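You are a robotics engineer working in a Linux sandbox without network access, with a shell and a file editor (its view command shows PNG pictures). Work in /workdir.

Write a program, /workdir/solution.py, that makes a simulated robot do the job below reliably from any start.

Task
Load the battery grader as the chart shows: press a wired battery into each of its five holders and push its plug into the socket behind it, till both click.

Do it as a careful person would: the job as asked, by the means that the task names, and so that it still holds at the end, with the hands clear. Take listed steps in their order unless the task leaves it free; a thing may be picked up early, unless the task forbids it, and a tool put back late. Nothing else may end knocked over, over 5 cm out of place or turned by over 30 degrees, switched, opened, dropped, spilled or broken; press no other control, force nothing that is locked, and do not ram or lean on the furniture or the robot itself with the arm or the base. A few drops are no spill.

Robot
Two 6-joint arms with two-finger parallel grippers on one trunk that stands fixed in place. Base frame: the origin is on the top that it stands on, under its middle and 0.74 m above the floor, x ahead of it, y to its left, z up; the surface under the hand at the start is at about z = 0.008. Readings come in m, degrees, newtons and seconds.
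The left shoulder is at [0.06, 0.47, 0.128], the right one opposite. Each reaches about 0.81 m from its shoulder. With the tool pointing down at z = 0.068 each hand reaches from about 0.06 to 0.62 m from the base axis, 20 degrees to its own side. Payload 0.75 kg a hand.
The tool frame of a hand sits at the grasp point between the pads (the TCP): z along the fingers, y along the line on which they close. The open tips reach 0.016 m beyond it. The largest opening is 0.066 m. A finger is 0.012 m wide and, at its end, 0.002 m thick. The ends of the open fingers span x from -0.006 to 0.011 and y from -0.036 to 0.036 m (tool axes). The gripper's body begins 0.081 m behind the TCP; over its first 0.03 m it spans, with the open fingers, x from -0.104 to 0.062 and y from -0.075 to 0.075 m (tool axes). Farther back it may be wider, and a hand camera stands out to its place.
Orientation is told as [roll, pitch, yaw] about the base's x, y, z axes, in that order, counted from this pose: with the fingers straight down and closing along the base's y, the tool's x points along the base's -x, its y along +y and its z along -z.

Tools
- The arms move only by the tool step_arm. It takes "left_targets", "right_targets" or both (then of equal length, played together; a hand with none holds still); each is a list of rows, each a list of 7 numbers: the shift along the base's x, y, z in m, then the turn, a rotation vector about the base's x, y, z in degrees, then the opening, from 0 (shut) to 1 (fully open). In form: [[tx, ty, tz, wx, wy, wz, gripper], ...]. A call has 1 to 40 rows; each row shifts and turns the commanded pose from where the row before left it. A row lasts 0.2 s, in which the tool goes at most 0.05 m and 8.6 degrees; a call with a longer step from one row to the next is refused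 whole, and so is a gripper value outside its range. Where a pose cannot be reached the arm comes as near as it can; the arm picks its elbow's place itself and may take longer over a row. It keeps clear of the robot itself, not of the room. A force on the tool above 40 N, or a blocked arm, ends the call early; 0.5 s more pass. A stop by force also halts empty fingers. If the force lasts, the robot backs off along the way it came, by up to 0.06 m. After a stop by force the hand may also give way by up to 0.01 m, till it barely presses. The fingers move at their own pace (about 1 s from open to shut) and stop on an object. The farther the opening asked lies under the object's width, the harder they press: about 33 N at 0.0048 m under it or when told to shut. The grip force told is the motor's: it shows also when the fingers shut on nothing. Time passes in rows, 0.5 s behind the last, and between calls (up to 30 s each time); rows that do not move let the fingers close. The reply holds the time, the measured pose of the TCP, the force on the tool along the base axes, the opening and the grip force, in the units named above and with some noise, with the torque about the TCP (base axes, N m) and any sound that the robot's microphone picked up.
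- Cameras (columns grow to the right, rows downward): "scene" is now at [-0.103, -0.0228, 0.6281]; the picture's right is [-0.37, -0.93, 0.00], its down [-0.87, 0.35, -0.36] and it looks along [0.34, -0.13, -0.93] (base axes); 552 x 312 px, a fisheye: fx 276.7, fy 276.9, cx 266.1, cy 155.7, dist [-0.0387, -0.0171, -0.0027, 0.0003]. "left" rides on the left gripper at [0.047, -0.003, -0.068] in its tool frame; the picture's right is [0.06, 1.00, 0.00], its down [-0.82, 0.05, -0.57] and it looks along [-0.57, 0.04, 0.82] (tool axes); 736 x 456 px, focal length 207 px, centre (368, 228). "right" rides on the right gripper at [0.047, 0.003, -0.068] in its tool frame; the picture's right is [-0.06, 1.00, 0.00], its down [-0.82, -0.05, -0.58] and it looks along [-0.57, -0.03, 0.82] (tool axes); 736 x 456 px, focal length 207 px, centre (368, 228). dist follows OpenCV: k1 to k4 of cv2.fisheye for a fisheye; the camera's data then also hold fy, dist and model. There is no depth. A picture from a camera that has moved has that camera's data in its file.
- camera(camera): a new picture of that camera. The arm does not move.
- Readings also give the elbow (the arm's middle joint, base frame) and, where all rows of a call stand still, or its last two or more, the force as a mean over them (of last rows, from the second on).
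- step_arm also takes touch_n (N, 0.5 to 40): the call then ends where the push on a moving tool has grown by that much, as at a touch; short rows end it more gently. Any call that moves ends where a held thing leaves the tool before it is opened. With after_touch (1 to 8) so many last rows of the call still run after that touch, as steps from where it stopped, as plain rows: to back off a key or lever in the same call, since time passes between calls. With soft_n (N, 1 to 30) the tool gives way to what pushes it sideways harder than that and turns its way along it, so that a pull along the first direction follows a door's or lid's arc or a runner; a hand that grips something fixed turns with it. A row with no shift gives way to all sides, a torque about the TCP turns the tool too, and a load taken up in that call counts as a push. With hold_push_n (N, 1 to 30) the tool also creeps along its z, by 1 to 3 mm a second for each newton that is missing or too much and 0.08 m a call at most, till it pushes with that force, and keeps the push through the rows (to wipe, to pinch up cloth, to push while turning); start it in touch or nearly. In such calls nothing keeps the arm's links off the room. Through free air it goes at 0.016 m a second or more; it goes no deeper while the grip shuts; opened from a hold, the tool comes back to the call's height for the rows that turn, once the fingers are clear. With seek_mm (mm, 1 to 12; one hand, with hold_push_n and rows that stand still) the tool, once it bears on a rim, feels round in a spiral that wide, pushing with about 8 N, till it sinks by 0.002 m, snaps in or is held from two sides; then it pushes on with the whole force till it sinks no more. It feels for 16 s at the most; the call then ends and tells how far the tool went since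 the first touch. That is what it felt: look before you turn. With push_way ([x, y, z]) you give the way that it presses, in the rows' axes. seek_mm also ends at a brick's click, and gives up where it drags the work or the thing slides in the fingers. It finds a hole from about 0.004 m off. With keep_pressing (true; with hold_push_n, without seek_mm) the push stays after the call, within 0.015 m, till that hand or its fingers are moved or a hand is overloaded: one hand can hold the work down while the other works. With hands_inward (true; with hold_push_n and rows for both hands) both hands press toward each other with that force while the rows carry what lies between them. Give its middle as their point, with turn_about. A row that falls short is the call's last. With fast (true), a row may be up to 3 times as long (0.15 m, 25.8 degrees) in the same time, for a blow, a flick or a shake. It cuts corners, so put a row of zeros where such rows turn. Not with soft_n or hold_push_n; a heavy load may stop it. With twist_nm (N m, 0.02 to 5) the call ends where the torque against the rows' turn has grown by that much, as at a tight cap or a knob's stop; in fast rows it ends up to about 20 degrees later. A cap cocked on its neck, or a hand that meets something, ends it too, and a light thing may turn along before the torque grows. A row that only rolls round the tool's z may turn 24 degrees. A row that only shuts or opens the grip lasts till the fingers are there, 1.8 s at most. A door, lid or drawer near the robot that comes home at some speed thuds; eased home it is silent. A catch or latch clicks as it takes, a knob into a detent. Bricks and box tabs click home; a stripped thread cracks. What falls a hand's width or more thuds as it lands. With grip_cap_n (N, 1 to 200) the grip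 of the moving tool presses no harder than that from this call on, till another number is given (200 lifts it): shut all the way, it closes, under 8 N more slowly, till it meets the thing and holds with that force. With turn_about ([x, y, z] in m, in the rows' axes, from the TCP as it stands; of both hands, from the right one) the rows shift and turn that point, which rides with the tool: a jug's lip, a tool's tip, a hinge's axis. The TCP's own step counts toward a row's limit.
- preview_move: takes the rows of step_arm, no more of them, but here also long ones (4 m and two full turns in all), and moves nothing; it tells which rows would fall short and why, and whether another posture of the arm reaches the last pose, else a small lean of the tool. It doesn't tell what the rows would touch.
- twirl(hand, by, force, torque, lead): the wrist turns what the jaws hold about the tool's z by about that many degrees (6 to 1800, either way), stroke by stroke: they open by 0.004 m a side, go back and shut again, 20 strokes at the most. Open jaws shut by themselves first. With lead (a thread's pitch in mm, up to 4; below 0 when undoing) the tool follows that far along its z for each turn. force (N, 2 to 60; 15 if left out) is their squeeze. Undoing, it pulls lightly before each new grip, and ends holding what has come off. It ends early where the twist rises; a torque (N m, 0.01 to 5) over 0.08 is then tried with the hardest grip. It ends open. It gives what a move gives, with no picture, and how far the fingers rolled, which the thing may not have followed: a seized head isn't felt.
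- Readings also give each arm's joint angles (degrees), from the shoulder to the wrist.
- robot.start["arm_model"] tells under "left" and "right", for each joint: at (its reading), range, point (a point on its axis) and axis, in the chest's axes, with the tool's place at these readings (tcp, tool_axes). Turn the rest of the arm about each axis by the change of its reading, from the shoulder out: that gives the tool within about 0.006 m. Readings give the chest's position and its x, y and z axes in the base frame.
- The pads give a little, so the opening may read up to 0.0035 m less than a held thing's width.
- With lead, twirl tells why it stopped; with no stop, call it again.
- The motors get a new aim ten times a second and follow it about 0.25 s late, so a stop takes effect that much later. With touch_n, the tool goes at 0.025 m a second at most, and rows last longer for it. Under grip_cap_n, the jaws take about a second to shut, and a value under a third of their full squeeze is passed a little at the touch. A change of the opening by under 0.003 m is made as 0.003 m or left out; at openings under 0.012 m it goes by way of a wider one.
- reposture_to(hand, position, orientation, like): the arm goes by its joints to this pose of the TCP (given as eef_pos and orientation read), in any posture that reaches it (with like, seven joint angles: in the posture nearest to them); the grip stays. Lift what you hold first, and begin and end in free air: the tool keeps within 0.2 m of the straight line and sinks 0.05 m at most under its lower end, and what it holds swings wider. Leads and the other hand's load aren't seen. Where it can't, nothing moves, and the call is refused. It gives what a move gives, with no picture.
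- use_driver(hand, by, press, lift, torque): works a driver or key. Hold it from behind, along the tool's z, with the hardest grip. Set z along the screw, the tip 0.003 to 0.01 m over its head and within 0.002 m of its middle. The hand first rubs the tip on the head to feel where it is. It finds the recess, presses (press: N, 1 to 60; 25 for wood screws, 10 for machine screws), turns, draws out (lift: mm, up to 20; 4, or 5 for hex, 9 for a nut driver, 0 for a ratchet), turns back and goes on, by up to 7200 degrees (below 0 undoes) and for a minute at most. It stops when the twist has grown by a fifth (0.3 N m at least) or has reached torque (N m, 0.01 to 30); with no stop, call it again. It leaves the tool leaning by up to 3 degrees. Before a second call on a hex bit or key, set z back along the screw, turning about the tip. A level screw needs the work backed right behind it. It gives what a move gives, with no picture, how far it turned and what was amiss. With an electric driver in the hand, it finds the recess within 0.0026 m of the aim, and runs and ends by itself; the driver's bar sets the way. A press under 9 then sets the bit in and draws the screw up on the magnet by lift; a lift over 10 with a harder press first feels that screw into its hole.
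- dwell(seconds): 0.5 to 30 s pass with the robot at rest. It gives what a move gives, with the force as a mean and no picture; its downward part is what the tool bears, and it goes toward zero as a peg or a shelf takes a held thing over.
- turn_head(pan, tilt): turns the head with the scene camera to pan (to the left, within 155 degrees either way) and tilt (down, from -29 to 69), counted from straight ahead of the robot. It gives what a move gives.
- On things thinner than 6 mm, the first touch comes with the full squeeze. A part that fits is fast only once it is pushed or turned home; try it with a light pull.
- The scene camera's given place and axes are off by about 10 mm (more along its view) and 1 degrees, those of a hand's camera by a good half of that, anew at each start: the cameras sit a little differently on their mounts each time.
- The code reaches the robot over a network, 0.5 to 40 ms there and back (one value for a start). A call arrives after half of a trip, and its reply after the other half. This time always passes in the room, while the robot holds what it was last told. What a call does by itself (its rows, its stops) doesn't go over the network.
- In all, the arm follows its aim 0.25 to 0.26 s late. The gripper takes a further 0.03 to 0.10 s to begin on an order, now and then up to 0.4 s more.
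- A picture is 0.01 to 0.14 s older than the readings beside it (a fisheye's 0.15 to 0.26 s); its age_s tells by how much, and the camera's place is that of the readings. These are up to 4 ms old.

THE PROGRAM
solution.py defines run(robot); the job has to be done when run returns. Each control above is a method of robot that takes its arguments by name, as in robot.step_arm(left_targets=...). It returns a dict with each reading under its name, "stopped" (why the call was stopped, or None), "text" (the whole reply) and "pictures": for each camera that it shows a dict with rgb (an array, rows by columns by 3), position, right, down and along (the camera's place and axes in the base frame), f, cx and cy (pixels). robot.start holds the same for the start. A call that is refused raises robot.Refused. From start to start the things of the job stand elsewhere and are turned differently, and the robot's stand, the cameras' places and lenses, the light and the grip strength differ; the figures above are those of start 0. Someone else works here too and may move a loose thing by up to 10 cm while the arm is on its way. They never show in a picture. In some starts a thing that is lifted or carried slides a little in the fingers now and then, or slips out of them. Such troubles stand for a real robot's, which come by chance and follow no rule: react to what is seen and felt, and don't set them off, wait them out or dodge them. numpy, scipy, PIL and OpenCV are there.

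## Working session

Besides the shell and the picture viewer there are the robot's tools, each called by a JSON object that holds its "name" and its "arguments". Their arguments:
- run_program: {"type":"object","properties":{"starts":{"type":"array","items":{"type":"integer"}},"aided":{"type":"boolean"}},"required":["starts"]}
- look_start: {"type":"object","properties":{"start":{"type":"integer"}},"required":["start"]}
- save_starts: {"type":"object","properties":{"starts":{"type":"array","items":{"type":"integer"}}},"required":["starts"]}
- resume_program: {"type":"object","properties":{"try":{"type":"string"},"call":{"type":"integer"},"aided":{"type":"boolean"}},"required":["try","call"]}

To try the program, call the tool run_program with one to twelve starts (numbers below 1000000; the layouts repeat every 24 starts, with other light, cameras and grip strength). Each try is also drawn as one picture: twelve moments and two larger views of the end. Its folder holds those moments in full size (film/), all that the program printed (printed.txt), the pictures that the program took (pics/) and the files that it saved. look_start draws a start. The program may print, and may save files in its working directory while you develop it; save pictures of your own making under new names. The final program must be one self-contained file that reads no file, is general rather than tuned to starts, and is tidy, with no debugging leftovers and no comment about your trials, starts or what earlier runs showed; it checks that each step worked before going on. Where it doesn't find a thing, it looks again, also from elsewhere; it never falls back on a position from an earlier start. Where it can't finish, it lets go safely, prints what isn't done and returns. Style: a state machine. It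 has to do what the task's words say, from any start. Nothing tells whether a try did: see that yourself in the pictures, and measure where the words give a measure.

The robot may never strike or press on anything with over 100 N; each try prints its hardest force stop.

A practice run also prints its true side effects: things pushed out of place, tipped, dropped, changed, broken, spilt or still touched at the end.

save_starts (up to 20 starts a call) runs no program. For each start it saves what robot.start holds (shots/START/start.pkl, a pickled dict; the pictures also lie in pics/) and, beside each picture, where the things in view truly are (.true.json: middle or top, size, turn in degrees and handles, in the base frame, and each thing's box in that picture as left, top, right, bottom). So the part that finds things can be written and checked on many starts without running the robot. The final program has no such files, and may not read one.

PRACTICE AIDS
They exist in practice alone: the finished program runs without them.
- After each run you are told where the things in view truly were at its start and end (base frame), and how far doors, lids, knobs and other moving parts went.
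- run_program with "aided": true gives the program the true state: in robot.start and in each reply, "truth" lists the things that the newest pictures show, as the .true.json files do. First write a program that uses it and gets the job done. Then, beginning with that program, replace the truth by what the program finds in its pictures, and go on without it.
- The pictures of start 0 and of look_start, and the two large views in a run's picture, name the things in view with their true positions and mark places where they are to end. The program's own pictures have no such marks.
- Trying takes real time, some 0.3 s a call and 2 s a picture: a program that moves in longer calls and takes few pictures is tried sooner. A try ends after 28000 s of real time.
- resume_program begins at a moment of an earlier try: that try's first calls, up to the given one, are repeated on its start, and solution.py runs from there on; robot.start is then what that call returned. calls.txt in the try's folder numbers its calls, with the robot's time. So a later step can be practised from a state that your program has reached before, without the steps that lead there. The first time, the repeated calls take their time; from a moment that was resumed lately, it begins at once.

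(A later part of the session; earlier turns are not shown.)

```bash
cd /workdir && ls -la . src dev && wc -l src/*.py && cat src/a_head.py src/c_arm.py
```

```text
.:
total 116
drwxr-xr-x  9 agent agent  4096 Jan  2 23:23 .
drwxr-xr-x 22 root  root   4096 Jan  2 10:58 ..
drwxr-xr-x  2 agent agent  4096 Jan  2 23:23 __pycache__
drwxr-xr-x  2 agent agent  4096 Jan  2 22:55 dev
-rw-r--r--  1 agent agent   515 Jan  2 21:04 dump.py
drwxr-xr-x  2 agent agent  4096 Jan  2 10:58 pics
drwxr-xr-x 35 agent agent  4096 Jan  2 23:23 runs
drwxr-xr-x 26 agent agent  4096 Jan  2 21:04 shots
-rw-r--r--  1 agent agent 75520 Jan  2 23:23 solution.py
drwxr-xr-x  2 agent agent  4096 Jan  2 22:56 src
drwxr-xr-x  3 agent agent  4096 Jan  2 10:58 start0

dev:
total 168
drwxr-xr-x 2 agent agent 4096 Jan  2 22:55 .
drwxr-xr-x 9 agent agent 4096 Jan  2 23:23 ..
-rw-r--r-- 1 agent agent 1483 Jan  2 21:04 base.py
-rw-r--r-- 1 agent agent 2919 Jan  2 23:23 drv.py
-rw-r--r-- 1 agent agent  315 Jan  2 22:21 dshow.py
-rw-r--r-- 1 agent agent  902 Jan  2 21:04 e1.py
-rw-r--r-- 1 agent agent 1437 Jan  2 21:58 e10.py
-rw-r--r-- 1 agent agent 2617 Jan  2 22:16 e11.py
-rw-r--r-- 1 agent agent  600 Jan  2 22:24 e12.py
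-rw-r--r-- 1 agent agent 1464 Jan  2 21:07 e2.py
-rw-r--r-- 1 agent agent 1939 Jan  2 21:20 e3.py
-rw-r--r-- 1 agent agent  831 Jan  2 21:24 e4.py
-rw-r--r-- 1 agent agent 1098 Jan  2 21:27 e5.py
-rw-r--r-- 1 agent agent 3060 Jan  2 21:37 e6.py
-rw-r--r-- 1 agent agent  896 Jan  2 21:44 e7.py
-rw-r--r-- 1 agent agent  694 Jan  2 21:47 e8.py
-rw-r--r-- 1 agent agent 1868 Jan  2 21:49 e9.py
-rw-r--r-- 1 agent agent  279 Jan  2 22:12 emb.py
-rw-r--r-- 1 agent agent 5606 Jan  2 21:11 fit0.py
-rw-r--r-- 1 agent agent 3033 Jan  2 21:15 fit1.py
-rw-r--r-- 1 agent agent 3583 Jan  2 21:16 fit2.py
-rw-r--r-- 1 agent agent 1949 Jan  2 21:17 fit3.py
-rw-r--r-- 1 agent agent  657 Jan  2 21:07 geo.py
-rw-r--r-- 1 agent agent 1670 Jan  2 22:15 lib.py
-rwxr-xr-x 1 agent agent   96 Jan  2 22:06 mk.sh
-rw-r--r-- 1 agent agent  884 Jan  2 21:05 mont.py
-rw-r--r-- 1 agent agent 1005 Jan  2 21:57 odd.py
-rw-r--r-- 1 agent agent 2515 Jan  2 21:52 p1.py
-rw-r--r-- 1 agent agent 2832 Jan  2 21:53 p2.py
-rw-r--r-- 1 agent agent  229 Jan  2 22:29 res.py
-rw-r--r-- 1 agent agent 1741 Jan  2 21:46 sim_settle.py
-rw-r--r-- 1 agent agent  856 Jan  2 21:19 t1.py
-rw-r--r-- 1 agent agent  434 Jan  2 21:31 t2.py
-rw-r--r-- 1 agent agent 1786 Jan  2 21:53 t3.py
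-rw-r--r-- 1 agent agent  727 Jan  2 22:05 t4.py
-rw-r--r-- 1 agent agent  617 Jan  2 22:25 t5.py
-rw-r--r-- 1 agent agent 1051 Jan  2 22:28 t6.py
-rw-r--r-- 1 agent agent  461 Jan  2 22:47 v1.py
-rw-r--r-- 1 agent agent  494 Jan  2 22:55 v2.py
-rw-r--r-- 1 agent agent 2971 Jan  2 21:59 x_common.py
-rw-r--r-- 1 agent agent 1539 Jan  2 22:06 x_dev.py

src:
total 76
drwxr-xr-x 2 agent agent  4096 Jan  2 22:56 .
drwxr-xr-x 9 agent agent  4096 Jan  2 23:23 ..
-rw-r--r-- 1 agent agent  3103 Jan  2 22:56 a_head.py
-rw-r--r-- 1 agent agent 13545 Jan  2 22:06 b_vision.py
-rw-r--r-- 1 agent agent  2888 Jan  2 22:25 b_wlead.py
-rw-r--r-- 1 agent agent  6185 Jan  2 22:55 b_xplug.py
-rw-r--r-- 1 agent agent 17963 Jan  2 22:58 c_arm.py
-rw-r--r-- 1 agent agent 15892 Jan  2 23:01 e_job.py
  109 src/a_head.py
  280 src/b_vision.py
   52 src/b_wlead.py
  112 src/b_xplug.py
  370 src/c_arm.py
  331 src/e_job.py
 1254 total
"""Load the battery grader: a battery into each holder, its plug into the socket behind.

Lengths are in metres and angles in radians unless a name says otherwise. "World" is the
grader's frame: its origin lies on the bench under the middle holder, x points to the sockets.
"""
import re
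from enum import Enum

import cv2
import numpy as np
from scipy import ndimage
from scipy.spatial.transform import Rotation

DEG = np.pi / 180
MM = 0.001
GRID = np.indices((5, 5, 5)).reshape(3, -1).T - 2.0

# The grader.
CHANNEL_Y = 0.066 * np.arange(2, -3, -1)
PLATE_Z = 0.008
HOLDER_HALF = (0.0378, 0.0138)
HOLDER_Z = 0.011
PANEL_X = 0.1247
SOCKET_Z = 0.0335
TOP_Z = 0.059
MARK_HALF = (0.01365, 0.0101)
HOLE_HALF = (0.0048, 0.0029)

# A wired battery. The x axes of battery and plug point away from the battery's free end.
CELL_HALF = 0.0325
CELL_R = 0.009
LEAD_LENGTH = (0.132, 0.156)
PLUG_BODY = np.array([(0, -6, -4), (17, 6, 4)]) * MM
PLUG_NOSE = np.array([(17, -4.3, -2.4), (24, 4.3, 2.4)]) * MM
ROOT_Z = 0.5 * MM

# The fingers, in the tool frame: the middle of their end edges, and their largest opening.
TIP = np.array([0.0035, 0.0, 0.016])
FULL_OPENING = 0.066


# ---------------------------------------------------------------------------- geometry

def rot(vector):
    """Rotation matrix of a rotation vector."""
    return cv2.Rodrigues(np.asarray(vector, float))[0]


def rotvec(matrix):
    return Rotation.from_matrix(matrix[:3, :3]).as_rotvec()


def pose(turn=None, place=(0, 0, 0)):
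    out = np.eye(4)
    if turn is not None:
        out[:3, :3] = turn
    out[:3, 3] = place
    return out


def inv(frame):
    return pose(frame[:3, :3].T, -frame[:3, :3].T @ frame[:3, 3])


def apply(frame, points):
    return np.asarray(points, float) @ frame[:3, :3].T + frame[:3, 3]


def shifted(frame, x=0.0, y=0.0, z=0.0):
    return pose(frame[:3, :3], frame[:3, 3] + (x, y, z))


def nudged(frame, step):
    """The frame turned about its origin by step[:3] and shifted by step[3:], in outer axes."""
    return pose(rot(step[:3]) @ frame[:3, :3], frame[:3, 3] + step[3:])


def between(start, end):
    """The step that nudges start into end."""
    return np.r_[rotvec(end[:3, :3] @ start[:3, :3].T), end[:3, 3] - start[:3, 3]]


def flat_pose(place, yaw):
    return pose(rot((0, 0, yaw)), place)


def pointing(place, way):
    """The pose at place whose x axis runs along way, and whose y axis is level."""
    side = unit(np.cross((0, 0, 1), way))
    return pose(np.stack([unit(way), side, np.cross(unit(way), side)], axis=1), place)


def heading(frame):
    return np.arctan2(frame[1, 0], frame[0, 0])


def wrap(angle):
    return (angle + np.pi) % (2 * np.pi) - np.pi


def unit(vectors):
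    return vectors / np.maximum(np.linalg.norm(vectors, axis=-1, keepdims=True), 1e-12)


def tip_pose(place, yaw=0.0, tilt=0.0, roll=0.0):
    """Tool pose with the fingertips at place, facing along yaw, the fingers tilted forward."""
    turn = rot((0, 0, yaw)) @ rot((roll, 0, 0)) @ rot((0, -tilt, 0)) @ np.diag([-1.0, 1.0, -1.0])
    return pose(turn, np.asarray(place, float) - turn @ TIP)


# ---------------------------------------------------------------------------- arms

STIFFNESS = np.array([85.0, 240.0, 125.0, 65.0, 115.0, 30.0])  # of the joints, in N m per radian
BLOCKED_N = 16


def sounds_in(reply):
    return re.findall(r"heard: (.*)", reply.get("text", ""))


class Chain:
    """The kinematics of an arm, in the base frame."""

    def __init__(self, model, chest):
        self.used = [i for i, (low, high) in enumerate(model["range"]) if high > low]
        self.axes = unit(np.array(model["axis"])[self.used]) @ chest[:3, :3].T
        self.points = apply(chest, np.array(model["point"])[self.used])
        self.zero = np.array(model["at"])[self.used] * DEG
        self.limits = np.array(model["range"])[self.used] * DEG
        turn = Rotation.from_matrix(np.array(model["tool_axes"]).T).as_matrix()
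        self.tool = chest @ pose(turn, model["tcp"])
        self.shoulder = self.points[1]
        self.wrist = apply(inv(self.tool), self.points[4])
        self.length = np.linalg.norm(np.diff(self.points[[1, 2, 4]], axis=0), axis=1).sum()

    def forward(self, joints, point=None):
        """The tool's pose, and how each joint nudges it (or a point of it)."""
        frame, axes, points = np.eye(4), [], []
        for axis, place, angle in zip(self.axes, self.points, joints - self.zero):
            axes.append(frame[:3, :3] @ axis)
            points.append(apply(frame, place))
            turn = rot(axis * angle)
            frame = frame @ pose(turn, place - turn @ place)
        frame = frame @ self.tool
        point = frame[:3, 3] if point is None else apply(frame, point)
        return frame, np.hstack([axes, np.cross(axes, point - np.array(points))]).T

    def inverse(self, target, joints):
        """The joint angles for a tool pose in the posture of `joints`, or None."""
        for _ in range(30):
            frame, jacobian = self.forward(joints)
            miss = between(frame, target)
            if np.abs(miss).max() < 2e-5:
                return joints
            step = np.linalg.solve(jacobian.T @ jacobian + 1e-6 * np.eye(6), jacobian.T @ miss)
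            joints = joints + step / max(1, np.abs(step).max() / 0.4)
        return None

    def solve(self, target):
        """The joint angles for a tool pose in the arm's usual posture, or None."""
        if self.stretch(target) > 1:
            return None
        joints = self.zero.copy()
        was, goal = (apply(frame, self.wrist) - self.points[0] for frame in (self.tool, target))
        joints[0] += wrap(np.arctan2(goal[1], goal[0]) - np.arctan2(was[1], was[0])) * self.axes[0][2]
        frame, jacobian = self.forward(joints)
        was, goal = frame[:, 1], target[:, 1]
        joints[5] += (np.arctan2(goal[1], goal[0]) - np.arctan2(was[1], was[0])) * np.sign(jacobian[2, 5])
        joints = self.inverse(target, wrap(joints))
        return None if joints is None else wrap(joints)

    def stretch(self, frame):
        """How much of the arm's length the tool pose takes."""
        return np.linalg.norm(apply(frame, self.wrist) - self.shoulder) / self.length

    def allows(self, joints, margin=3 * DEG):
        return bool(np.all((joints > self.limits[:, 0] + margin) & (joints < self.limits[:, 1] - margin)))


class Slack:
    """How far each joint rests behind its aim: its sag, plus or minus its friction. A Kalman filter."""

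    def __init__(self):
        self.state = np.c_[np.zeros(6), (0.28, 0.6, 0.42, 0.2, 0.12, 0.15)] * DEG
        self.doubt = np.tile(np.diag(np.square((1.0 * DEG, 0.1 * DEG))), (6, 1, 1))

    def lead(self, way):
        return self.state[:, 0] + way * self.state[:, 1]

    def rest(self, joints, aims):
        """Where the joints come to rest for each of these aims, for a few likely frictions."""
        friction = self.state[:, 1] + np.array([-0.07, 0, 0.07])[:, None, None] * DEG
        return np.clip(joints, aims - self.state[:, 0] - friction, aims - self.state[:, 0] + friction)

    def learn(self, lag, moved, travel):
        """Take in the lag after a move in free air; `travel` is the largest turn of a joint."""
        self.doubt += np.diag(np.square((0.02 * DEG + 0.05 * travel, 0.01 * DEG + 0.002 * min(travel, 0.4))))
        for joint, (sag, friction) in enumerate(self.state):
            stuck = abs(moved[joint]) < 0.025 * DEG
            slope = np.array([1, np.sign(lag[joint] - sag if stuck else moved[joint])])
            surprise = lag[joint] + stuck * slope[1] * 0.1 * DEG - slope @ (sag, friction)
            if stuck and surprise * slope[1] < 0:
                continue
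            spread = self.doubt[joint] @ slope
            gain = spread / (slope @ spread + (0.12 * DEG) ** 2)
            self.state[joint] += gain * surprise
            self.doubt[joint] -= np.outer(gain, spread)
        self.state[:, 1] = np.clip(self.state[:, 1], 0.08 * DEG, 1.3 * DEG)


class Hand:
    """An arm with its gripper and camera, moved and read in the world frame.

    The readings are off by the joints' zero errors and by the camera's mount. These and the
    robot's place are estimated from every picture of the grader, by a Kalman filter.
    """

    def __init__(self, robot, side):
        self.robot, self.side, self.reply = robot, side, robot.start
        start = robot.start
        chest = pose(Rotation.from_matrix(np.array(start["chest axes"]).T).as_matrix(), start["chest position"])
        self.chain = Chain(start["arm_model"][side], chest)
        self.command, self.opening = self.reading(), FULL_OPENING
        self.mount = inv(self.reading()) @ View(start["pictures"][side]).told
        self.stand = np.eye(4)
        self.zeros = np.zeros(6)
        self.trim = np.eye(4)
        self.doubt = np.diag(np.square(np.r_[np.array([0.5, 0.5, 0.6, 2.5, 2.5, 3.0]) * DEG,
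                                             3 * DEG, 0.03, 0.03, 1 * MM, [0.5 * DEG] * 3]))
        self.slack = Slack()
        self.sounds = []
        self.misses = []

    # Readings.

    def value(self, name):
        return self.reply[f"{self.side}_{name}"]

    def reading(self):
        turn = Rotation.from_euler("xyz", self.value("orientation"), degrees=True).as_matrix()
        return pose(turn @ np.diag([-1.0, 1.0, -1.0]), self.value("eef_pos"))

    def joints(self):
        """The joint angles, to the finer steps of the tool's reading."""
        coarse = np.array(self.value("joint angles"))[self.chain.used] * DEG
        frame, jacobian = self.chain.forward(coarse)
        weights = np.array([1 / (0.1 * DEG)] * 3 + [1 / (0.15 * MM)] * 3)
        rows = np.vstack([jacobian * weights[:, None], np.eye(6) / (0.1 * DEG)])
        miss = np.r_[between(frame, self.reading()) * weights, np.zeros(6)]
        return coarse + np.linalg.lstsq(rows, miss, rcond=None)[0]

    def force(self):
        return self.stand[:3, :3] @ self.value("force")

    def tool(self):
        """Where the tool truly is."""
        return self.stand @ self.chain.forward(self.joints() + self.zeros)[0] @ self.trim

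    def tip(self):
        return apply(self.tool(), TIP)

    def joints_for(self, target):
        """The joint readings at which the tool truly is at target, or None."""
        joints = self.chain.solve(inv(self.stand) @ target @ inv(self.trim))
        if joints is None or not self.chain.allows(joints - self.zeros):
            return None
        return joints - self.zeros

    def stretch(self, target):
        return self.chain.stretch(inv(self.stand) @ target @ inv(self.trim))

    # Pictures.

    def look(self):
        reply = self.robot.camera(camera=self.side)
        self.sounds += sounds_in(reply)
        view = View(reply["pictures"][self.side])
        view.camera = self.tool() @ self.mount
        view.cover = finger_cover(view, self.mount, self.value("width"))
        return view

    def look_from(self, target):
        """A picture from a world pose, or from as near as the arm's length allows; None if it can't go."""
        toward = apply(self.stand, self.chain.shoulder) - apply(target, self.chain.wrist)
        excess = max(self.stretch(target) - 0.95, 0) * self.chain.length
        target = shifted(target, *(1.2 * excess * unit(toward * (1, 1, 0))))
        if not (self.reaches(target) and self.move(target)):
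            return None
        view = self.look()
        self.find_grader(view)
        return view

    def find_mount(self, view):
        """Find the camera's place on the hand from the open fingers. True if that worked."""
        outline = finger_outline(self.value("width"))
        spread = [0.5 * DEG] * 3 + [0.008] * 3
        shifts = 0.007 * (np.indices((3, 3, 3)).reshape(3, -1).T - 1)
        fits = [Fit(view, outline, self.mount, pose(None, shift), spread, (16, 8, 4, 2, 2), TIP)
                for shift in shifts]
        best = max(fits, key=lambda fit: fit.count)
        if best.count >= 46:
            self.mount = inv(best.pose) @ self.mount
        return best.count >= 46

    def find_grader(self, view, guess=None, reaches=(6, 3, 2)):
        """Correct the hand's pose by the grader in a picture. True if it was seen well enough."""
        camera = view.camera if guess is None else guess
        spread = np.r_[[1 * DEG] * 3, [3 * MM] * 3] * (1 if guess is None else 4)
        fit = Fit(view, grader_outline, camera, np.eye(4), spread, reaches, camera[:3, 3])
        self.last_fit = fit
        if fit.count < 25:
            return False
        view.camera = inv(fit.pose) @ camera
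        self._learn(view.camera, np.linalg.inv(fit.information))
        return True

    def _learn(self, camera, noise):
        joints = self.joints()
        noise = noise + np.diag(np.square([0.25 * DEG] * 3 + [0.8 * MM] * 3))
        self.trim = np.eye(4)
        turn = self.stand[:3, :3]
        frame, jacobian = self.chain.forward(joints + self.zeros, self.mount[:3, 3])
        tool = self.stand @ frame
        expected = tool @ self.mount
        slopes = np.zeros((6, 13))
        slopes[:, :6] = np.vstack([turn @ jacobian[:3], turn @ jacobian[3:]])
        slopes[:, 6] = np.r_[0, 0, 1, np.cross((0, 0, 1), expected[:3, 3] - self.stand[:3, 3])]
        slopes[3:, 7:10] = np.eye(3)
        lever = expected[:3, 3] - apply(tool, TIP)
        slopes[:, 10:] = np.vstack([tool[:3, :3], np.cross(tool[:3, :3].T, lever).T])
        gain = self.doubt @ slopes.T @ np.linalg.inv(slopes @ self.doubt @ slopes.T + noise)
        self.surprise = between(expected, camera)
        change = gain @ self.surprise
        self.doubt = self.doubt - gain @ slopes @ self.doubt
        self.zeros = self.zeros + change[:6]
        self.stand = nudged(self.stand, np.r_[0, 0, change[6:10]])
        self.mount = pose(rot(change[10:]), TIP - rot(change[10:]) @ TIP) @ self.mount
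        self.trim = inv(self.tool()) @ camera @ inv(self.mount)

    # Moves.

    def grip_value(self):
        return float(np.clip(self.opening / FULL_OPENING, 0, 1))

    def rows(self, frames, pace):
        """Rows that take the commanded pose through frames, `pace` m a row at the most."""
        rows, last = [], self.command
        grip = self.grip_value()
        for frame in frames:
            step = between(last, frame)
            count = int(np.ceil(max(1, np.linalg.norm(step[3:]) / pace, np.linalg.norm(step[:3]) / (8.4 * DEG))))
            rows += [[*map(float, step[3:] / count), *map(float, step[:3] / count / DEG), grip]] * count
            last = frame
        return rows

    def send(self, frames, pace=0.048, **options):
        """Command the tool through base frames. False if it was stopped or fell short."""
        rows = self.rows(frames, pace)
        for first in range(0, len(rows), 40):
            self.reply = self.robot.step_arm(**{f"{self.side}_targets": rows[first:first + 40]}, **options)
            self.sounds += sounds_in(self.reply)
            if self.reply["stopped"] or "out of reach" in self.reply["text"]:
                self.command = self.reading()
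                return False
        self.command = frames[-1]
        return True

    def path(self, targets, pace):
        """Joint readings, a row apart, on straight lines through world poses; None if out of reach."""
        path, last = [], self.joints()
        for target in targets:
            joints = self.joints_for(target)
            if joints is None:
                return None
            frames = [self.chain.forward(last + t * (joints - last))[0] for t in np.linspace(0, 1, 5)]
            turn = max(np.linalg.norm(between(a, b)[:3]) for a, b in zip(frames, frames[1:]))
            start, shift = frames[0][:3, 3], frames[-1][:3, 3] - frames[0][:3, 3]
            count = int(max(np.linalg.norm(shift) / pace, 4 * turn / (7 * DEG))) + 1
            for t in np.arange(1, count + 1) / count:
                curved = last + t * (joints - last)
                straight = self.chain.inverse(pose(self.chain.forward(curved)[0][:3, :3], start + t * shift), curved)
                path.append(curved if straight is None else straight)
            last = joints
        return path

    def reaches(self, *targets, stretch=0.97):
        """Whether the arm can go through these world poses."""
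        path = self.path(targets, 0.1) if max(map(self.stretch, targets)) < stretch else None
        if path is None:
            return False
        keep = np.unique(np.linspace(len(path) - 1, 0, 36).round().astype(int))
        frames = [self.command] + [self.chain.forward(path[i])[0] for i in keep]
        steps = [between(a, b) for a, b in zip(frames, frames[1:])]
        rows = [[*map(float, step[3:]), *map(float, step[:3] / DEG), self.grip_value()] for step in steps]
        try:
            return "every row is in reach" in self.robot.preview_move(**{f"{self.side}_targets": rows})["text"]
        except self.robot.Refused:
            return False

    def follow(self, path, **options):
        """Take the joints along a path, leading each by its lag, and come to rest."""
        before = last = self.joints()
        frames, way = [], np.zeros(6)
        for joints in path:
            way = np.where(np.abs(joints - last) > 0.02 * DEG, np.sign(joints - last), way)
            aim = joints + self.slack.lead(way)
            frames.append(self.chain.forward(aim)[0])
            last = joints
        if not self.send(frames + frames[-1:] * (1 if len(path) == 1 else 2), **options):
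            return False
        return self._came_to_rest(aim, before, way if len(path) > 1 else None)

    def _came_to_rest(self, aim, before, way=None):
        """Learn from the lag that a move has left. False if something is in the hand's way."""
        if np.linalg.norm(self.force()) > BLOCKED_N:
            return False
        now = self.joints()
        self.slack.learn(aim - now, now - before if way is None else way, np.abs(now - before).max())
        return True

    def move(self, *targets, pace=0.04, **options):
        """Take the tool through world poses in free air. False if that didn't work."""
        path = self.path(targets, pace)
        return path is not None and self.follow(path, **options)

    def press(self, target, way, force, point, stride=1 * MM):
        """Push a point of the tool along a line that ends at a world pose. False if the arm was stopped.

        The arm is far softer in some directions than in others. So it aims only a stride ahead,
        and the force comes from leading each joint by the torque that it has to give.
        """
        short = (apply(target, point) - apply(self.tool(), point)) @ way
        joints = self.joints_for(shifted(target, *(-max(short - stride, 0) * np.array(way))))
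        if joints is None:
            return False
        jacobian = self.chain.forward(joints, point)[1]
        way = self.stand[:3, :3].T @ way
        turning = np.clip(np.linalg.solve(jacobian, np.r_[0, 0, 0, way]) / 0.3, -1, 1)
        aim = joints + self.slack.lead(turning) + force * (jacobian[3:].T @ way) / STIFFNESS
        return self.send([self.chain.forward(aim)[0]] * 2, 0.008)

    def relax(self):
        """Stop pushing, and stay."""
        self.send([self.chain.forward(self.joints() + self.slack.lead(0))[0]] * 2, 0.015)

    def creep(self, target, weights=(1, 1, 1)):
        """Bring the fingertips closer to those of a world pose by a pure shift, which jitters least."""
        before = self.joints()
        aim = self.chain.inverse(self.command, before)
        slopes = self.stand[:3, :3] @ self.chain.forward(before, TIP)[1].reshape(2, 3, 6)
        per_shift = np.linalg.inv(self.chain.forward(before)[1])[:, 3:]
        turn = between(self.tool(), target)[:3]
        miss = apply(target, TIP) - self.tip()
        shift = self.stand[:3, :3].T @ miss
        for size in (4 * MM, 1.5 * MM, 0.5 * MM, 0.15 * MM):
            shifts = shift + size * GRID
            moved = self.slack.rest(before, aim + shifts @ per_shift.T) - before
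            cost = (np.sum(((moved @ slopes[1].T - miss) * weights) ** 2, axis=-1)
                    + np.sum((0.03 * (moved @ slopes[0].T - turn)) ** 2, axis=-1)).mean(axis=0)
            shift = shifts[np.argmin(cost)]
        return self.send([shifted(self.command, *shift)] * 2) and self._came_to_rest(aim + per_shift @ shift, before)

    def settle(self, target, tolerance=0.6 * MM, tries=6):
        """Move to a world pose and correct until the fingertips are there. False if they aren't near."""
        miss = np.inf
        for _ in range(tries):
            if not (self.creep(target) if miss < 3 * MM else self.move(target, pace=0.015)):
                return False
            miss = np.linalg.norm(self.tip() - apply(target, TIP))
            self.misses.append(miss)
            if miss < tolerance:
                break
        return miss < 3 * tolerance

    def grip(self, opening, **options):
        self.opening = opening
        self.send([self.command], **options)
        return self.value("width")
```

```bash
cd /workdir && cat src/e_job.py dev/drv.py dev/x_dev.py dev/res.py dev/mk.sh
```

```text
# ---------------------------------------------------------------------------- the job

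State = Enum("State", "FIND_GRADER CALIBRATE SURVEY INSPECT STRAIGHTEN PICK_CELL CARRY_CELL PRESS_CELL "
                      "FIND_PLUG PICK_PLUG CARRY_PLUG PUSH_PLUG CHECK FINISH")
SIDES = {"left": 1, "right": -1}
TRAVEL_Z = 0.16
LIFT = 0.19
# The battery's way down: how far behind and over its seat it is, and its pitch in degrees.
LAYING = ((0.055, 0.18, 15), (0.055, 0.15, 15), (0.028, 0.125, 15), (0.003, 0.085, 10), (-0.003, 0.045, 0), (0, 0.025, 0))

PLUG_HOLD = tip_pose((0.009, 0, -0.0045), 0, 30 * DEG)


class Setback(Exception):
    """A step that did not work."""


def need(condition, trouble):
    if not condition:
        raise Setback(trouble)


def seat_pose(channel):
    return flat_pose((0, CHANNEL_Y[channel], HOLDER_Z + CELL_R), 0)


def socket_pose(channel):
    """The pose of a plug that is home."""
    return flat_pose((PANEL_X - PLUG_BODY[1, 0], CHANNEL_Y[channel], SOCKET_Z), 0)


def pitched(frame, angle):
    """The frame with its x axis raised by that angle."""
    return frame @ pose(rot((0, -angle, 0)))


def squared(held):
    """A held thing's pose in the tool frame, once the pads have centred and squared it."""
    x = unit(held[:3, 0] * (1, 0, 1))
    y = np.array([0, np.sign(held[1, 1]), 0])
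    return pose(np.stack([x, y, np.cross(x, y)], axis=1), held[:3, 3] * (1, 0, 1))


class Job:
    """The state machine: each state's method does one step, checks it, and names the next state."""

    def __init__(self, robot):
        self.robot = robot
        self.hands = {side: Hand(robot, side) for side in SIDES}
        self.hand = self.hands["left"]
        self.scene_fix = None
        self.seated, self.plugged = set(), set()
        self.channel = self.cell = self.held = None

    # Getting about.

    def rise(self, hand, height=TRAVEL_Z):
        if hand.tip()[2] < height - 0.02:
            hand.move(shifted(hand.tool(), z=height - hand.tip()[2]))

    def park(self, hand):
        """Take a hand out of the other's way and out of the scene camera's view."""
        place = apply(hand.stand, (0.28, 0.47 * SIDES[hand.side], 0.2))
        if np.linalg.norm(hand.tip() - place) > 0.03:
            self.rise(hand)
            hand.opening = FULL_OPENING
            hand.move(tip_pose(place))

    def take(self, hand):
        """Go on with this hand."""
        for other in self.hands.values():
            if other is not hand:
                self.park(other)
        self.hand = hand

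    def scene(self, pan=0):
        """A picture of the scene camera, with the camera's place as the robot tells it."""
        self.robot.turn_head(pan=pan, tilt=68)
        view = View(self.robot.camera(camera="scene")["pictures"]["scene"])
        view.camera = view.told
        return view

    # The states.

    def find_grader(self):
        for hand in self.hands.values():
            self.park(hand)
        for pan in (0, 20, -20):
            view = self.scene(pan)
            row = find_holder_row(view, (0.28, 0), (0.3, 0.4))
            if row is not None:
                self.scene_fix = righted(view.told, row) @ inv(view.told)
                for hand in self.hands.values():
                    hand.stand = inv(flat_pose((*row[0], 0), row[1]))
                return State.CALIBRATE
        raise Setback("the grader is not in sight")

    def calibrate(self):
        for hand in self.hands.values():
            side = SIDES[hand.side]
            self.take(hand)
            pictures = [View(self.robot.start["pictures"][hand.side])]
            for x, y, z in ((0.015, 0.10, 0.17), (0.02, 0.06, 0.21), (0.0, 0.13, 0.20), (0.04, 0.08, 0.24)):
                hand.move(tip_pose((x, side * y, z)))
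                pictures.append(hand.look())
                if not any(hand.find_mount(view) for view in pictures):
                    continue
                view = pictures[-1]
                view.camera = hand.tool() @ hand.mount
                row = find_holder_row(view, (0, 0), (0.12, 0.25))
                if row is not None and hand.find_grader(view, righted(view.camera, row), (8, 5, 3, 2)):
                    break
            else:
                raise Setback(f"the {hand.side} camera does not find the grader")
            for place, yaw, tilt in (((0.02, 0.12, 0.08), -0.5, 0.3), ((0, 0.10, 0.06), 0, 0), ((0.06, 0.08, 0.06), 0, 0.6)):
                if hand.move(tip_pose(np.multiply(place, (1, side, 1)), side * yaw, tilt)):
                    hand.find_grader(hand.look(), reaches=(12, 6, 3, 2))
        return State.SURVEY

    def loose_cells(self, view):
        cells = find_cells(view, (-0.08, 0), (0.33, 0.66), 2 * MM)
        places = [apply(inv(self.hand.stand), cell[:3, 3]) for cell in cells]
        return [cell for cell, place in zip(cells, places) if abs(place[1]) < 0.6 and not any(
            np.linalg.norm(cell[:2, 3] - seat_pose(channel)[:2, 3]) < 0.016 for channel in self.seated)]

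    def survey(self):
        """Choose the next battery, the hand for it and its holder."""
        free = [channel for channel in range(5) if channel not in self.seated]
        for hand in self.hands.values():
            self.park(hand)
        for pan in (0, 35, -35):
            view = self.scene(pan)
            view.camera = self.scene_fix @ view.told
            cells = self.loose_cells(view)
            if cells:
                break
        need(cells, "no loose battery is in sight")
        self.cell = min(cells, key=lambda cell: abs(cell[1, 3]) + self.penalty(cell))
        side = "left" if self.cell[1, 3] > 0 else "right"
        mates = sum(cell[1, 3] * SIDES[side] > 0 for cell in cells)
        self.channel = free[::SIDES[side]][min(mates, len(free)) - 1]
        self.take(self.hands[side])
        return State.INSPECT

    def penalty(self, cell):
        return 0

    def see_cell(self, view, radius):
        """The pose of the battery that lies nearest to where self.cell was, or None."""
        cells = find_cells(view, self.cell[:2, 3], (radius + 0.04,) * 2, 1.5 * MM)
        if not cells:
            return None
        cell = min(cells, key=lambda cell: np.linalg.norm(cell[:2, 3] - self.cell[:2, 3]))
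        if cell[:3, 0] @ self.cell[:3, 0] < 0:
            cell = cell @ flat_pose((0, 0, 0), np.pi)
        fit = Fit(view, cell_outline, view.camera, cell, [1e-4, 3 * DEG, 10 * DEG, 0.005, 0.005, 0.005], (8, 5, 3, 2))
        return fit.pose if fit.count >= 25 else None

    def inspect(self):
        """Find the end of the battery from which its lead leaves."""
        hand, (x, y) = self.hand, self.cell[:2, 3]
        hand.opening = FULL_OPENING
        views = [hand.look_from(tip_pose((x + ahead, y + aside, 0.15), 0, tilt * DEG)) for ahead, aside, tilt in ((0.10, 0.05, 10), (0.06, -0.05, 5))]
        views = [view for view in views if view is not None]
        need(views, "the battery cannot be looked at")
        cell = self.see_cell(views[-1], 0.12)
        need(cell is not None, "the battery is no longer where it was")
        ends = [cell, cell @ flat_pose((0, 0, 0), np.pi)]
        traces = [trace_lead(views, end) for end in ends]
        best = int(traces[1][1] > traces[0][1])
        self.cell, self.lead = ends[best], traces[best][0]
        note("cell", len(views), pp(self.cell), np.round([t[1] for t in traces], 2), self.lead[-1].round(3))
        keep("table", self.cell, views)
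        return State.PICK_CELL

    def holding(self, cell, held):
        """The tool pose that has the battery at `cell`, rolled about its axis as far as the reach demands."""
        tools = [cell @ pose(rot((-SIDES[self.hand.side] * roll * DEG, 0, 0))) @ inv(held) for roll in range(0, 45, 3)]
        return next((tool for tool in tools if self.hand.stretch(tool) < 0.95), tools[-1])

    def laying_path(self, held):
        """Tool poses that set the hanging plug on top of the grader and end just over the holder."""
        seat = seat_pose(self.channel)
        return [self.holding(pitched(shifted(seat, x=x, z=z), pitch * DEG), held) for x, z, pitch in LAYING]

    def pick_cell(self):
        hand = self.hand
        hand.opening = 0.04
        for tilt in (15, 25, 5, -10):
            hold = tip_pose((0.002, 0, -0.003), 0, tilt * DEG)
            grasp = self.cell @ hold
            if hand.reaches(shifted(grasp, z=0.1), grasp, shifted(grasp, z=LIFT), *self.laying_path(inv(hold)),
                            self.holding(seat_pose(self.channel), inv(hold))):
                break
        else:
            raise Setback("the battery or its holder is out of reach")
        need(hand.move(shifted(grasp, z=0.1), shifted(grasp, z=0.04)), "the way to the battery is blocked")
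        for opening in (0.034, 0.028):
            cell = self.see_cell(hand.look(), 0.02)
            need(cell is not None and np.linalg.norm(cell[:3, 3] - self.cell[:3, 3]) < 0.02
                 and cell[:3, 0] @ self.cell[:3, 0] > 0.95, "the battery is no longer where it was")
            self.cell, hand.opening = cell, opening
            hand.settle(shifted(cell @ hold, z=0.02), 1.5 * MM, 3)
        grasp = self.cell @ hold
        hand.settle(grasp, 1 * MM, 4)
        need(np.linalg.norm(hand.tip() - apply(grasp, TIP)) < 0.005, "the fingers do not get around the battery")
        need(0.014 < hand.grip(0) < 0.021, "the fingers missed the battery")
        self.held = squared(inv(hand.tool()) @ self.cell)
        return State.CARRY_CELL

    def see_held_cell(self):
        """Find how the battery now lies in the hand."""
        hand = self.hand
        need(0.014 < hand.value("width") < 0.021, "the battery has slipped out")
        view = hand.look()
        hand.find_grader(view)
        spread = [1e-4, 2 * DEG, 1.5 * DEG, 0.005, 0.001, 0.003]
        fits = [Fit(view, cell_outline, hand.mount, self.held @ pose(None, (x, 0, 0)), spread, (12, 6, 3, 2))
                for x in (0, -0.008, 0.008)]
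        fit = max(fits, key=lambda fit: fit.count)
        need(fit.count >= 25, "the battery is not seen between the fingers")
        self.held = fit.pose

    def carry_cell(self):
        """Lift the battery until its lead hangs free of all others, and bring it over its holder."""
        hand = self.hand
        path = self.laying_path(self.held)
        for poses, pace in (([shifted(hand.tool(), z=LIFT)], 0.012), (path[:1], 0.025), (path[1:], 0.015)):
            need(hand.move(*poses, pace=pace), "the way to the holder is blocked")
            need(0.014 < hand.value("width") < 0.021, "the battery has slipped out")
        return State.PRESS_CELL

    def press_cell(self):
        hand, seat = self.hand, seat_pose(self.channel)
        for height in (0.016, 0.012):
            self.see_held_cell()
            seated = self.holding(seat, self.held)
            hand.settle(shifted(seated, z=height), 0.7 * MM, 4)
        hand.sounds.clear()
        for force in (0, 0, 3, 7, 11, 15, 20, 25, 30, 35):
            if not hand.press(seated, (0, 0, -1), force, self.held[:3, 3], 2 * MM) or hand.sounds:
                break
        hand.relax()
        need(hand.sounds, "the battery did not click into its holder")
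        hand.grip(0.03)
        hand.move(shifted(hand.tool(), z=0.03), pace=0.015)
        self.seated.add(self.channel)
        return State.SURVEY if len(self.seated) < 5 else State.FIND_PLUG

    def find_plug(self):
        """Follow the next seated battery's lead to its plug."""
        self.channel = next(channel for channel in (0, 1, 4, 3, 2) if channel in self.seated - self.plugged)
        y = CHANNEL_Y[self.channel]
        self.take(min(self.hands.values(), key=lambda hand: hand.stretch(socket_pose(self.channel) @ PLUG_HOLD)))
        hand = self.hand
        hand.opening = FULL_OPENING
        self.rise(hand, 0.13)
        views = [hand.look_from(tip_pose((x, y + SIDES[hand.side] * aside, z), SIDES[hand.side] * yaw * DEG, tilt * DEG))
                 for x, aside, z, yaw, tilt in ((0.09, -0.02, 0.12, 20, 20), (0.08, 0.0, 0.14, 0, 12), (0.09, 0.03, 0.12, -25, 20))]
        views = [view for view in views if view is not None]
        need(len(views) > 1, "the lead cannot be looked at")
        self.lead, score = trace_lead(views, seat_pose(self.channel))
        self.plug, fit = locate_plug(views, self.lead)
        note("plug", len(views), round(score, 2), pp(self.plug), round(fit))
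        keep("plug", self.plug, views)
        need(fit > 60, "the plug is not in sight")
        return State.PICK_PLUG

    def pick_plug(self):
        hand = self.hand
        hand.opening = 0.03
        grasp = self.plug @ PLUG_HOLD
        back = pose(None, (0, 0, -0.02))
        need(hand.reaches(shifted(grasp @ back, z=0.03), grasp), "the plug is out of reach")
        need(hand.move(shifted(grasp @ back, z=0.03), grasp @ back), "the way to the plug is blocked")
        for gap in (0.008, 0):
            view = hand.look()
            plug, fit = fit_plug([view], self.plug, np.r_[5 * DEG, 4 * DEG, 4 * DEG, 1.5 * MM, 1.5 * MM, 1.5 * MM])
            note("pregrasp", pp(plug), round(fit))
            keep("pregrasp", plug, [view])
            need(fit > 40, "the plug is no longer where it was")
            self.plug, hand.opening = plug, 0.024
            hand.settle(plug @ PLUG_HOLD @ pose(None, (0, 0, -gap)), 1 * MM, 4)
        need(0.009 < hand.grip(0) < 0.0135, "the fingers missed the plug")
        self.held = squared(inv(hand.tool()) @ self.plug)
        return State.CARRY_PLUG

    def see_held_plug(self):
        """Find how the plug now lies in the hand."""
        hand = self.hand
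        need(0.009 < hand.value("width") < 0.0135, "the plug has slipped out")
        view = hand.look()
        seen = hand.find_grader(view)
        spread = [1 * DEG, 5 * DEG, 1 * DEG, 1 * MM, 0.5 * MM, 1.5 * MM]
        fit = Fit(view, held_plug_outline, hand.mount, self.held, spread, (6, 3, 2), PLUG_BODY.mean(axis=0))
        note("held plug", seen, hand.last_fit.count, hand.surprise[3:] / MM, pp(PLUG_HOLD @ fit.pose), fit.count, "at", pp(inv(socket_pose(self.channel)) @ hand.tool() @ fit.pose))
        view.camera = hand.mount
        keep("held", fit.pose, [view])
        need(fit.count >= 19, "the plug is not seen between the fingers")
        self.held = fit.pose

    def carry_plug(self):
        """Bring the plug in front of its socket, turned so that the lead bows toward the finished side."""
        hand, socket = self.hand, socket_pose(self.channel)
        side = 1 if self.channel < 3 else -1
        path = [pitched(flat_pose((x, CHANNEL_Y[self.channel] + side * y, z), -side * yaw * DEG), pitch * DEG) @ inv(self.held)
                for x, y, z, yaw, pitch in ((0.125, 0.008, 0.078, 20, 15), (0.088, 0.008, 0.07, 20, 5), (0.088, 0, 0.04, 0, 0))]
        need(hand.move(*path, pace=0.012), "the way to the socket is blocked")
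        self.see_held_plug()
        return State.PUSH_PLUG

    def push_plug(self):
        hand, socket = self.hand, socket_pose(self.channel)
        for gap in (0.012, 0.0095):
            hand.settle(shifted(socket, x=-gap) @ inv(self.held), 0.5 * MM, 4)
            self.see_held_plug()
        home = socket @ inv(self.held)
        hand.settle(shifted(home, x=-0.0085), 0.4 * MM, 4)
        hand.sounds.clear()
        for force in (0, 0, 1, 3, 6, 10, 13, 16, 19, 22, 24, 26, 28, 30):
            if not hand.press(home, (1, 0, 0), force, apply(self.held, PLUG_NOSE[1] * (1, 0, 0))) or hand.sounds:
                break
        hand.relax()
        self.see_held_plug()
        need(hand.sounds, "the plug did not click into its socket")
        hand.grip(0.022)
        hand.move(hand.tool() @ pose(None, (0, 0, -0.03)), pace=0.015)
        keep("home", socket, [hand.look()])
        self.plugged.add(self.channel)
        return State.FIND_PLUG if self.seated - self.plugged else None
import copy
DATA=[]; JOB=None; SAVED={}
LOG=open('log.txt','w'); _print=print
def print(*a): _print(*a,file=LOG); LOG.flush()
def note(*a): print('   ',*a)
MOVES=[]
_send=Hand.send
def send(s,frames,pace=0.048,**o):
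    j0=s.joints(); r=_send(s,frames,pace,**o); j=s.joints()
    MOVES.append(dict(n=s.robot.n,side=s.side,before=j0,after=j,aim=s.chain.inverse(s.command,j),slack=s.slack.state.copy(),frames=len(frames),by=traceback.extract_stack()[-2].name,F=s.force(),tip=s.tip(),t=s.reply['time_s'],J=s.stand[:3,:3]@s.chain.forward(j,TIP)[1][3:]))
    return r
Hand.send=send
def keep(tag,P,views): DATA.append((tag,P,[packed(v,JOB.hand) for v in views]))
def frozen(job,state):
    d={k:v for k,v in job.__dict__.items() if k not in('robot','hands','hand')}
    hs={}
    for s,h in job.hands.items():
        e={k:v for k,v in h.__dict__.items() if k not in('robot','chain','slack','last_fit')}
        e['reply']={k:v for k,v in h.reply.items() if k not in('pictures','truth')}
        hs[s]=(e,copy.deepcopy(h.chain.__dict__),copy.deepcopy(h.slack.__dict__))
    return pickle.dumps((state.name,d,hs,job.hand.side))
def thawed(robot,blob):
    name,d,hs,side=pickle.loads(blob); job=Job.__new__(Job); job.__dict__.update(d); job.robot=robot; job.hands={}
    for s,(e,c,k) in hs.items():
        h=Hand.__new__(Hand); h.__dict__.update(e); h.robot=robot; h.chain=Chain.__new__(Chain); h.chain.__dict__.update(c); h.slack=Slack(); h.slack.__dict__.update(k); job.hands[s]=h
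    job.hand=job.hands[side]; return job,State[name]
def run(robot):
    global JOB
    if 'RESUME' in globals(): JOB,state=thawed(Logged(robot,RESUME[0]),zlib.decompress(base64.b64decode(RESUME[1])))
    else: JOB,state=Job(Logged(robot)),State.FIND_GRADER
    job=JOB; fails=0
    try:
        while state and fails<3:
            print(state.name,job.robot.n,job.hand.side,job.channel); SAVED[job.robot.n]=frozen(job,state)
            try: state=getattr(job,state.name.lower())()
            except Setback as e:
                print('SETBACK',e); _print('SETBACK',job.robot.n,state.name,job.channel,e); show(job.hand); fails+=1; job.hand.relax(); job.hand.grip(0.03); job.rise(job.hand)
                if len(job.seated)==5: job.plugged.add(job.channel)
                state=State.SURVEY if len(job.seated)<5 else State.FIND_PLUG if job.seated-job.plugged else None
    finally: pickle.dump(DATA,open('data.pkl','wb')); pickle.dump(SAVED,open('states.pkl','wb')); pickle.dump(MOVES,open('moves.pkl','wb')); _print('seated',job.seated,'plugged',job.plugged)
_press=Hand.press; TRAIL=[]
def press(s,target,way,force,point,*a):
    r=_press(s,target,way,force,point,*a); m=(apply(s.tool(),point)-apply(target,point))/MM
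    TRAIL.append('%d:(%.1f %.1f %.1f|%.0f)'%(force,*m,-s.force()@way))
    return r
Hand.press=press
_relax=Hand.relax
def relax(s):
    if TRAIL: note(' '.join(TRAIL)); TRAIL.clear()
    _relax(s)
Hand.relax=relax
import pickle,traceback,base64,zlib,time
np.set_printoptions(suppress=True,precision=4,linewidth=170)
class Logged:
    """dev: counts every call"""
    def __init__(s,robot,n=0): s.r=robot; s.start=robot.start; s.Refused=robot.Refused; s.n=n; s.last=robot.start; s.truth={}
    def __getattr__(s,name):
        f=getattr(s.r,name)
        def call(**k):
            out=f(**k); s.n+=1; s.last=out
            if name=='preview_move' and 'every row' not in out['text']: print('   preview',out['text'][:150])
            if name=='step_arm' and (out['stopped'] or 'out of reach' in out['text'] or 'heard' in out['text']):
                print('   [%d]'%s.n,[l[:160] for l in out['text'].split('\n') if l.startswith(('heard','stopped')) or 'out of reach' in l])
            return out
        return call
def show(h,tag=''):
    T=h.tool(); print('  ',tag,h.side,'tip',(h.tip()/MM).round(1),'rot',(rotvec(T[:3,:3]@np.diag([-1.,1,-1]))/DEG).round(1),'F',h.force().round(1),'w',h.value('width'),'g',h.value('grasp_force'),'n',h.robot.n)
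def pp(P): return '%s %s'%((P[:3,3]/MM).round(1),Rotation.from_matrix(P[:3,:3]).as_euler('ZYX',degrees=True).round(1))
def truth(h,name):
    return [dict(t,w=apply(h.stand,t['centre'])) for t in h.robot.last.get('truth',[]) if name in t['name']]
def packed(v,h): return dict(camera=v.camera,jpg=cv2.imencode('.png',v.rgb.astype(np.uint8))[1].tobytes(),focal=v.focal,centre=v.centre,tool=h.tool(),width=h.value('width'),mount=h.mount,side=h.side,stand=h.stand,n=h.robot.n,truth=h.robot.last.get('truth'))
import pickle,zlib,base64,sys
b=pickle.load(open(f'/workdir/runs/{sys.argv[1]}/states.pkl','rb'))[int(sys.argv[2])]
open('/tmp/res.py','w').write('RESUME=(%d,%r)\n'%(int(sys.argv[2]),base64.b64encode(zlib.compress(b)).decode()))
#!/bin/sh
cd /workdir; cat src/[a-e]_*.py "$@" > solution.py; python3 -m py_compile solution.py
```

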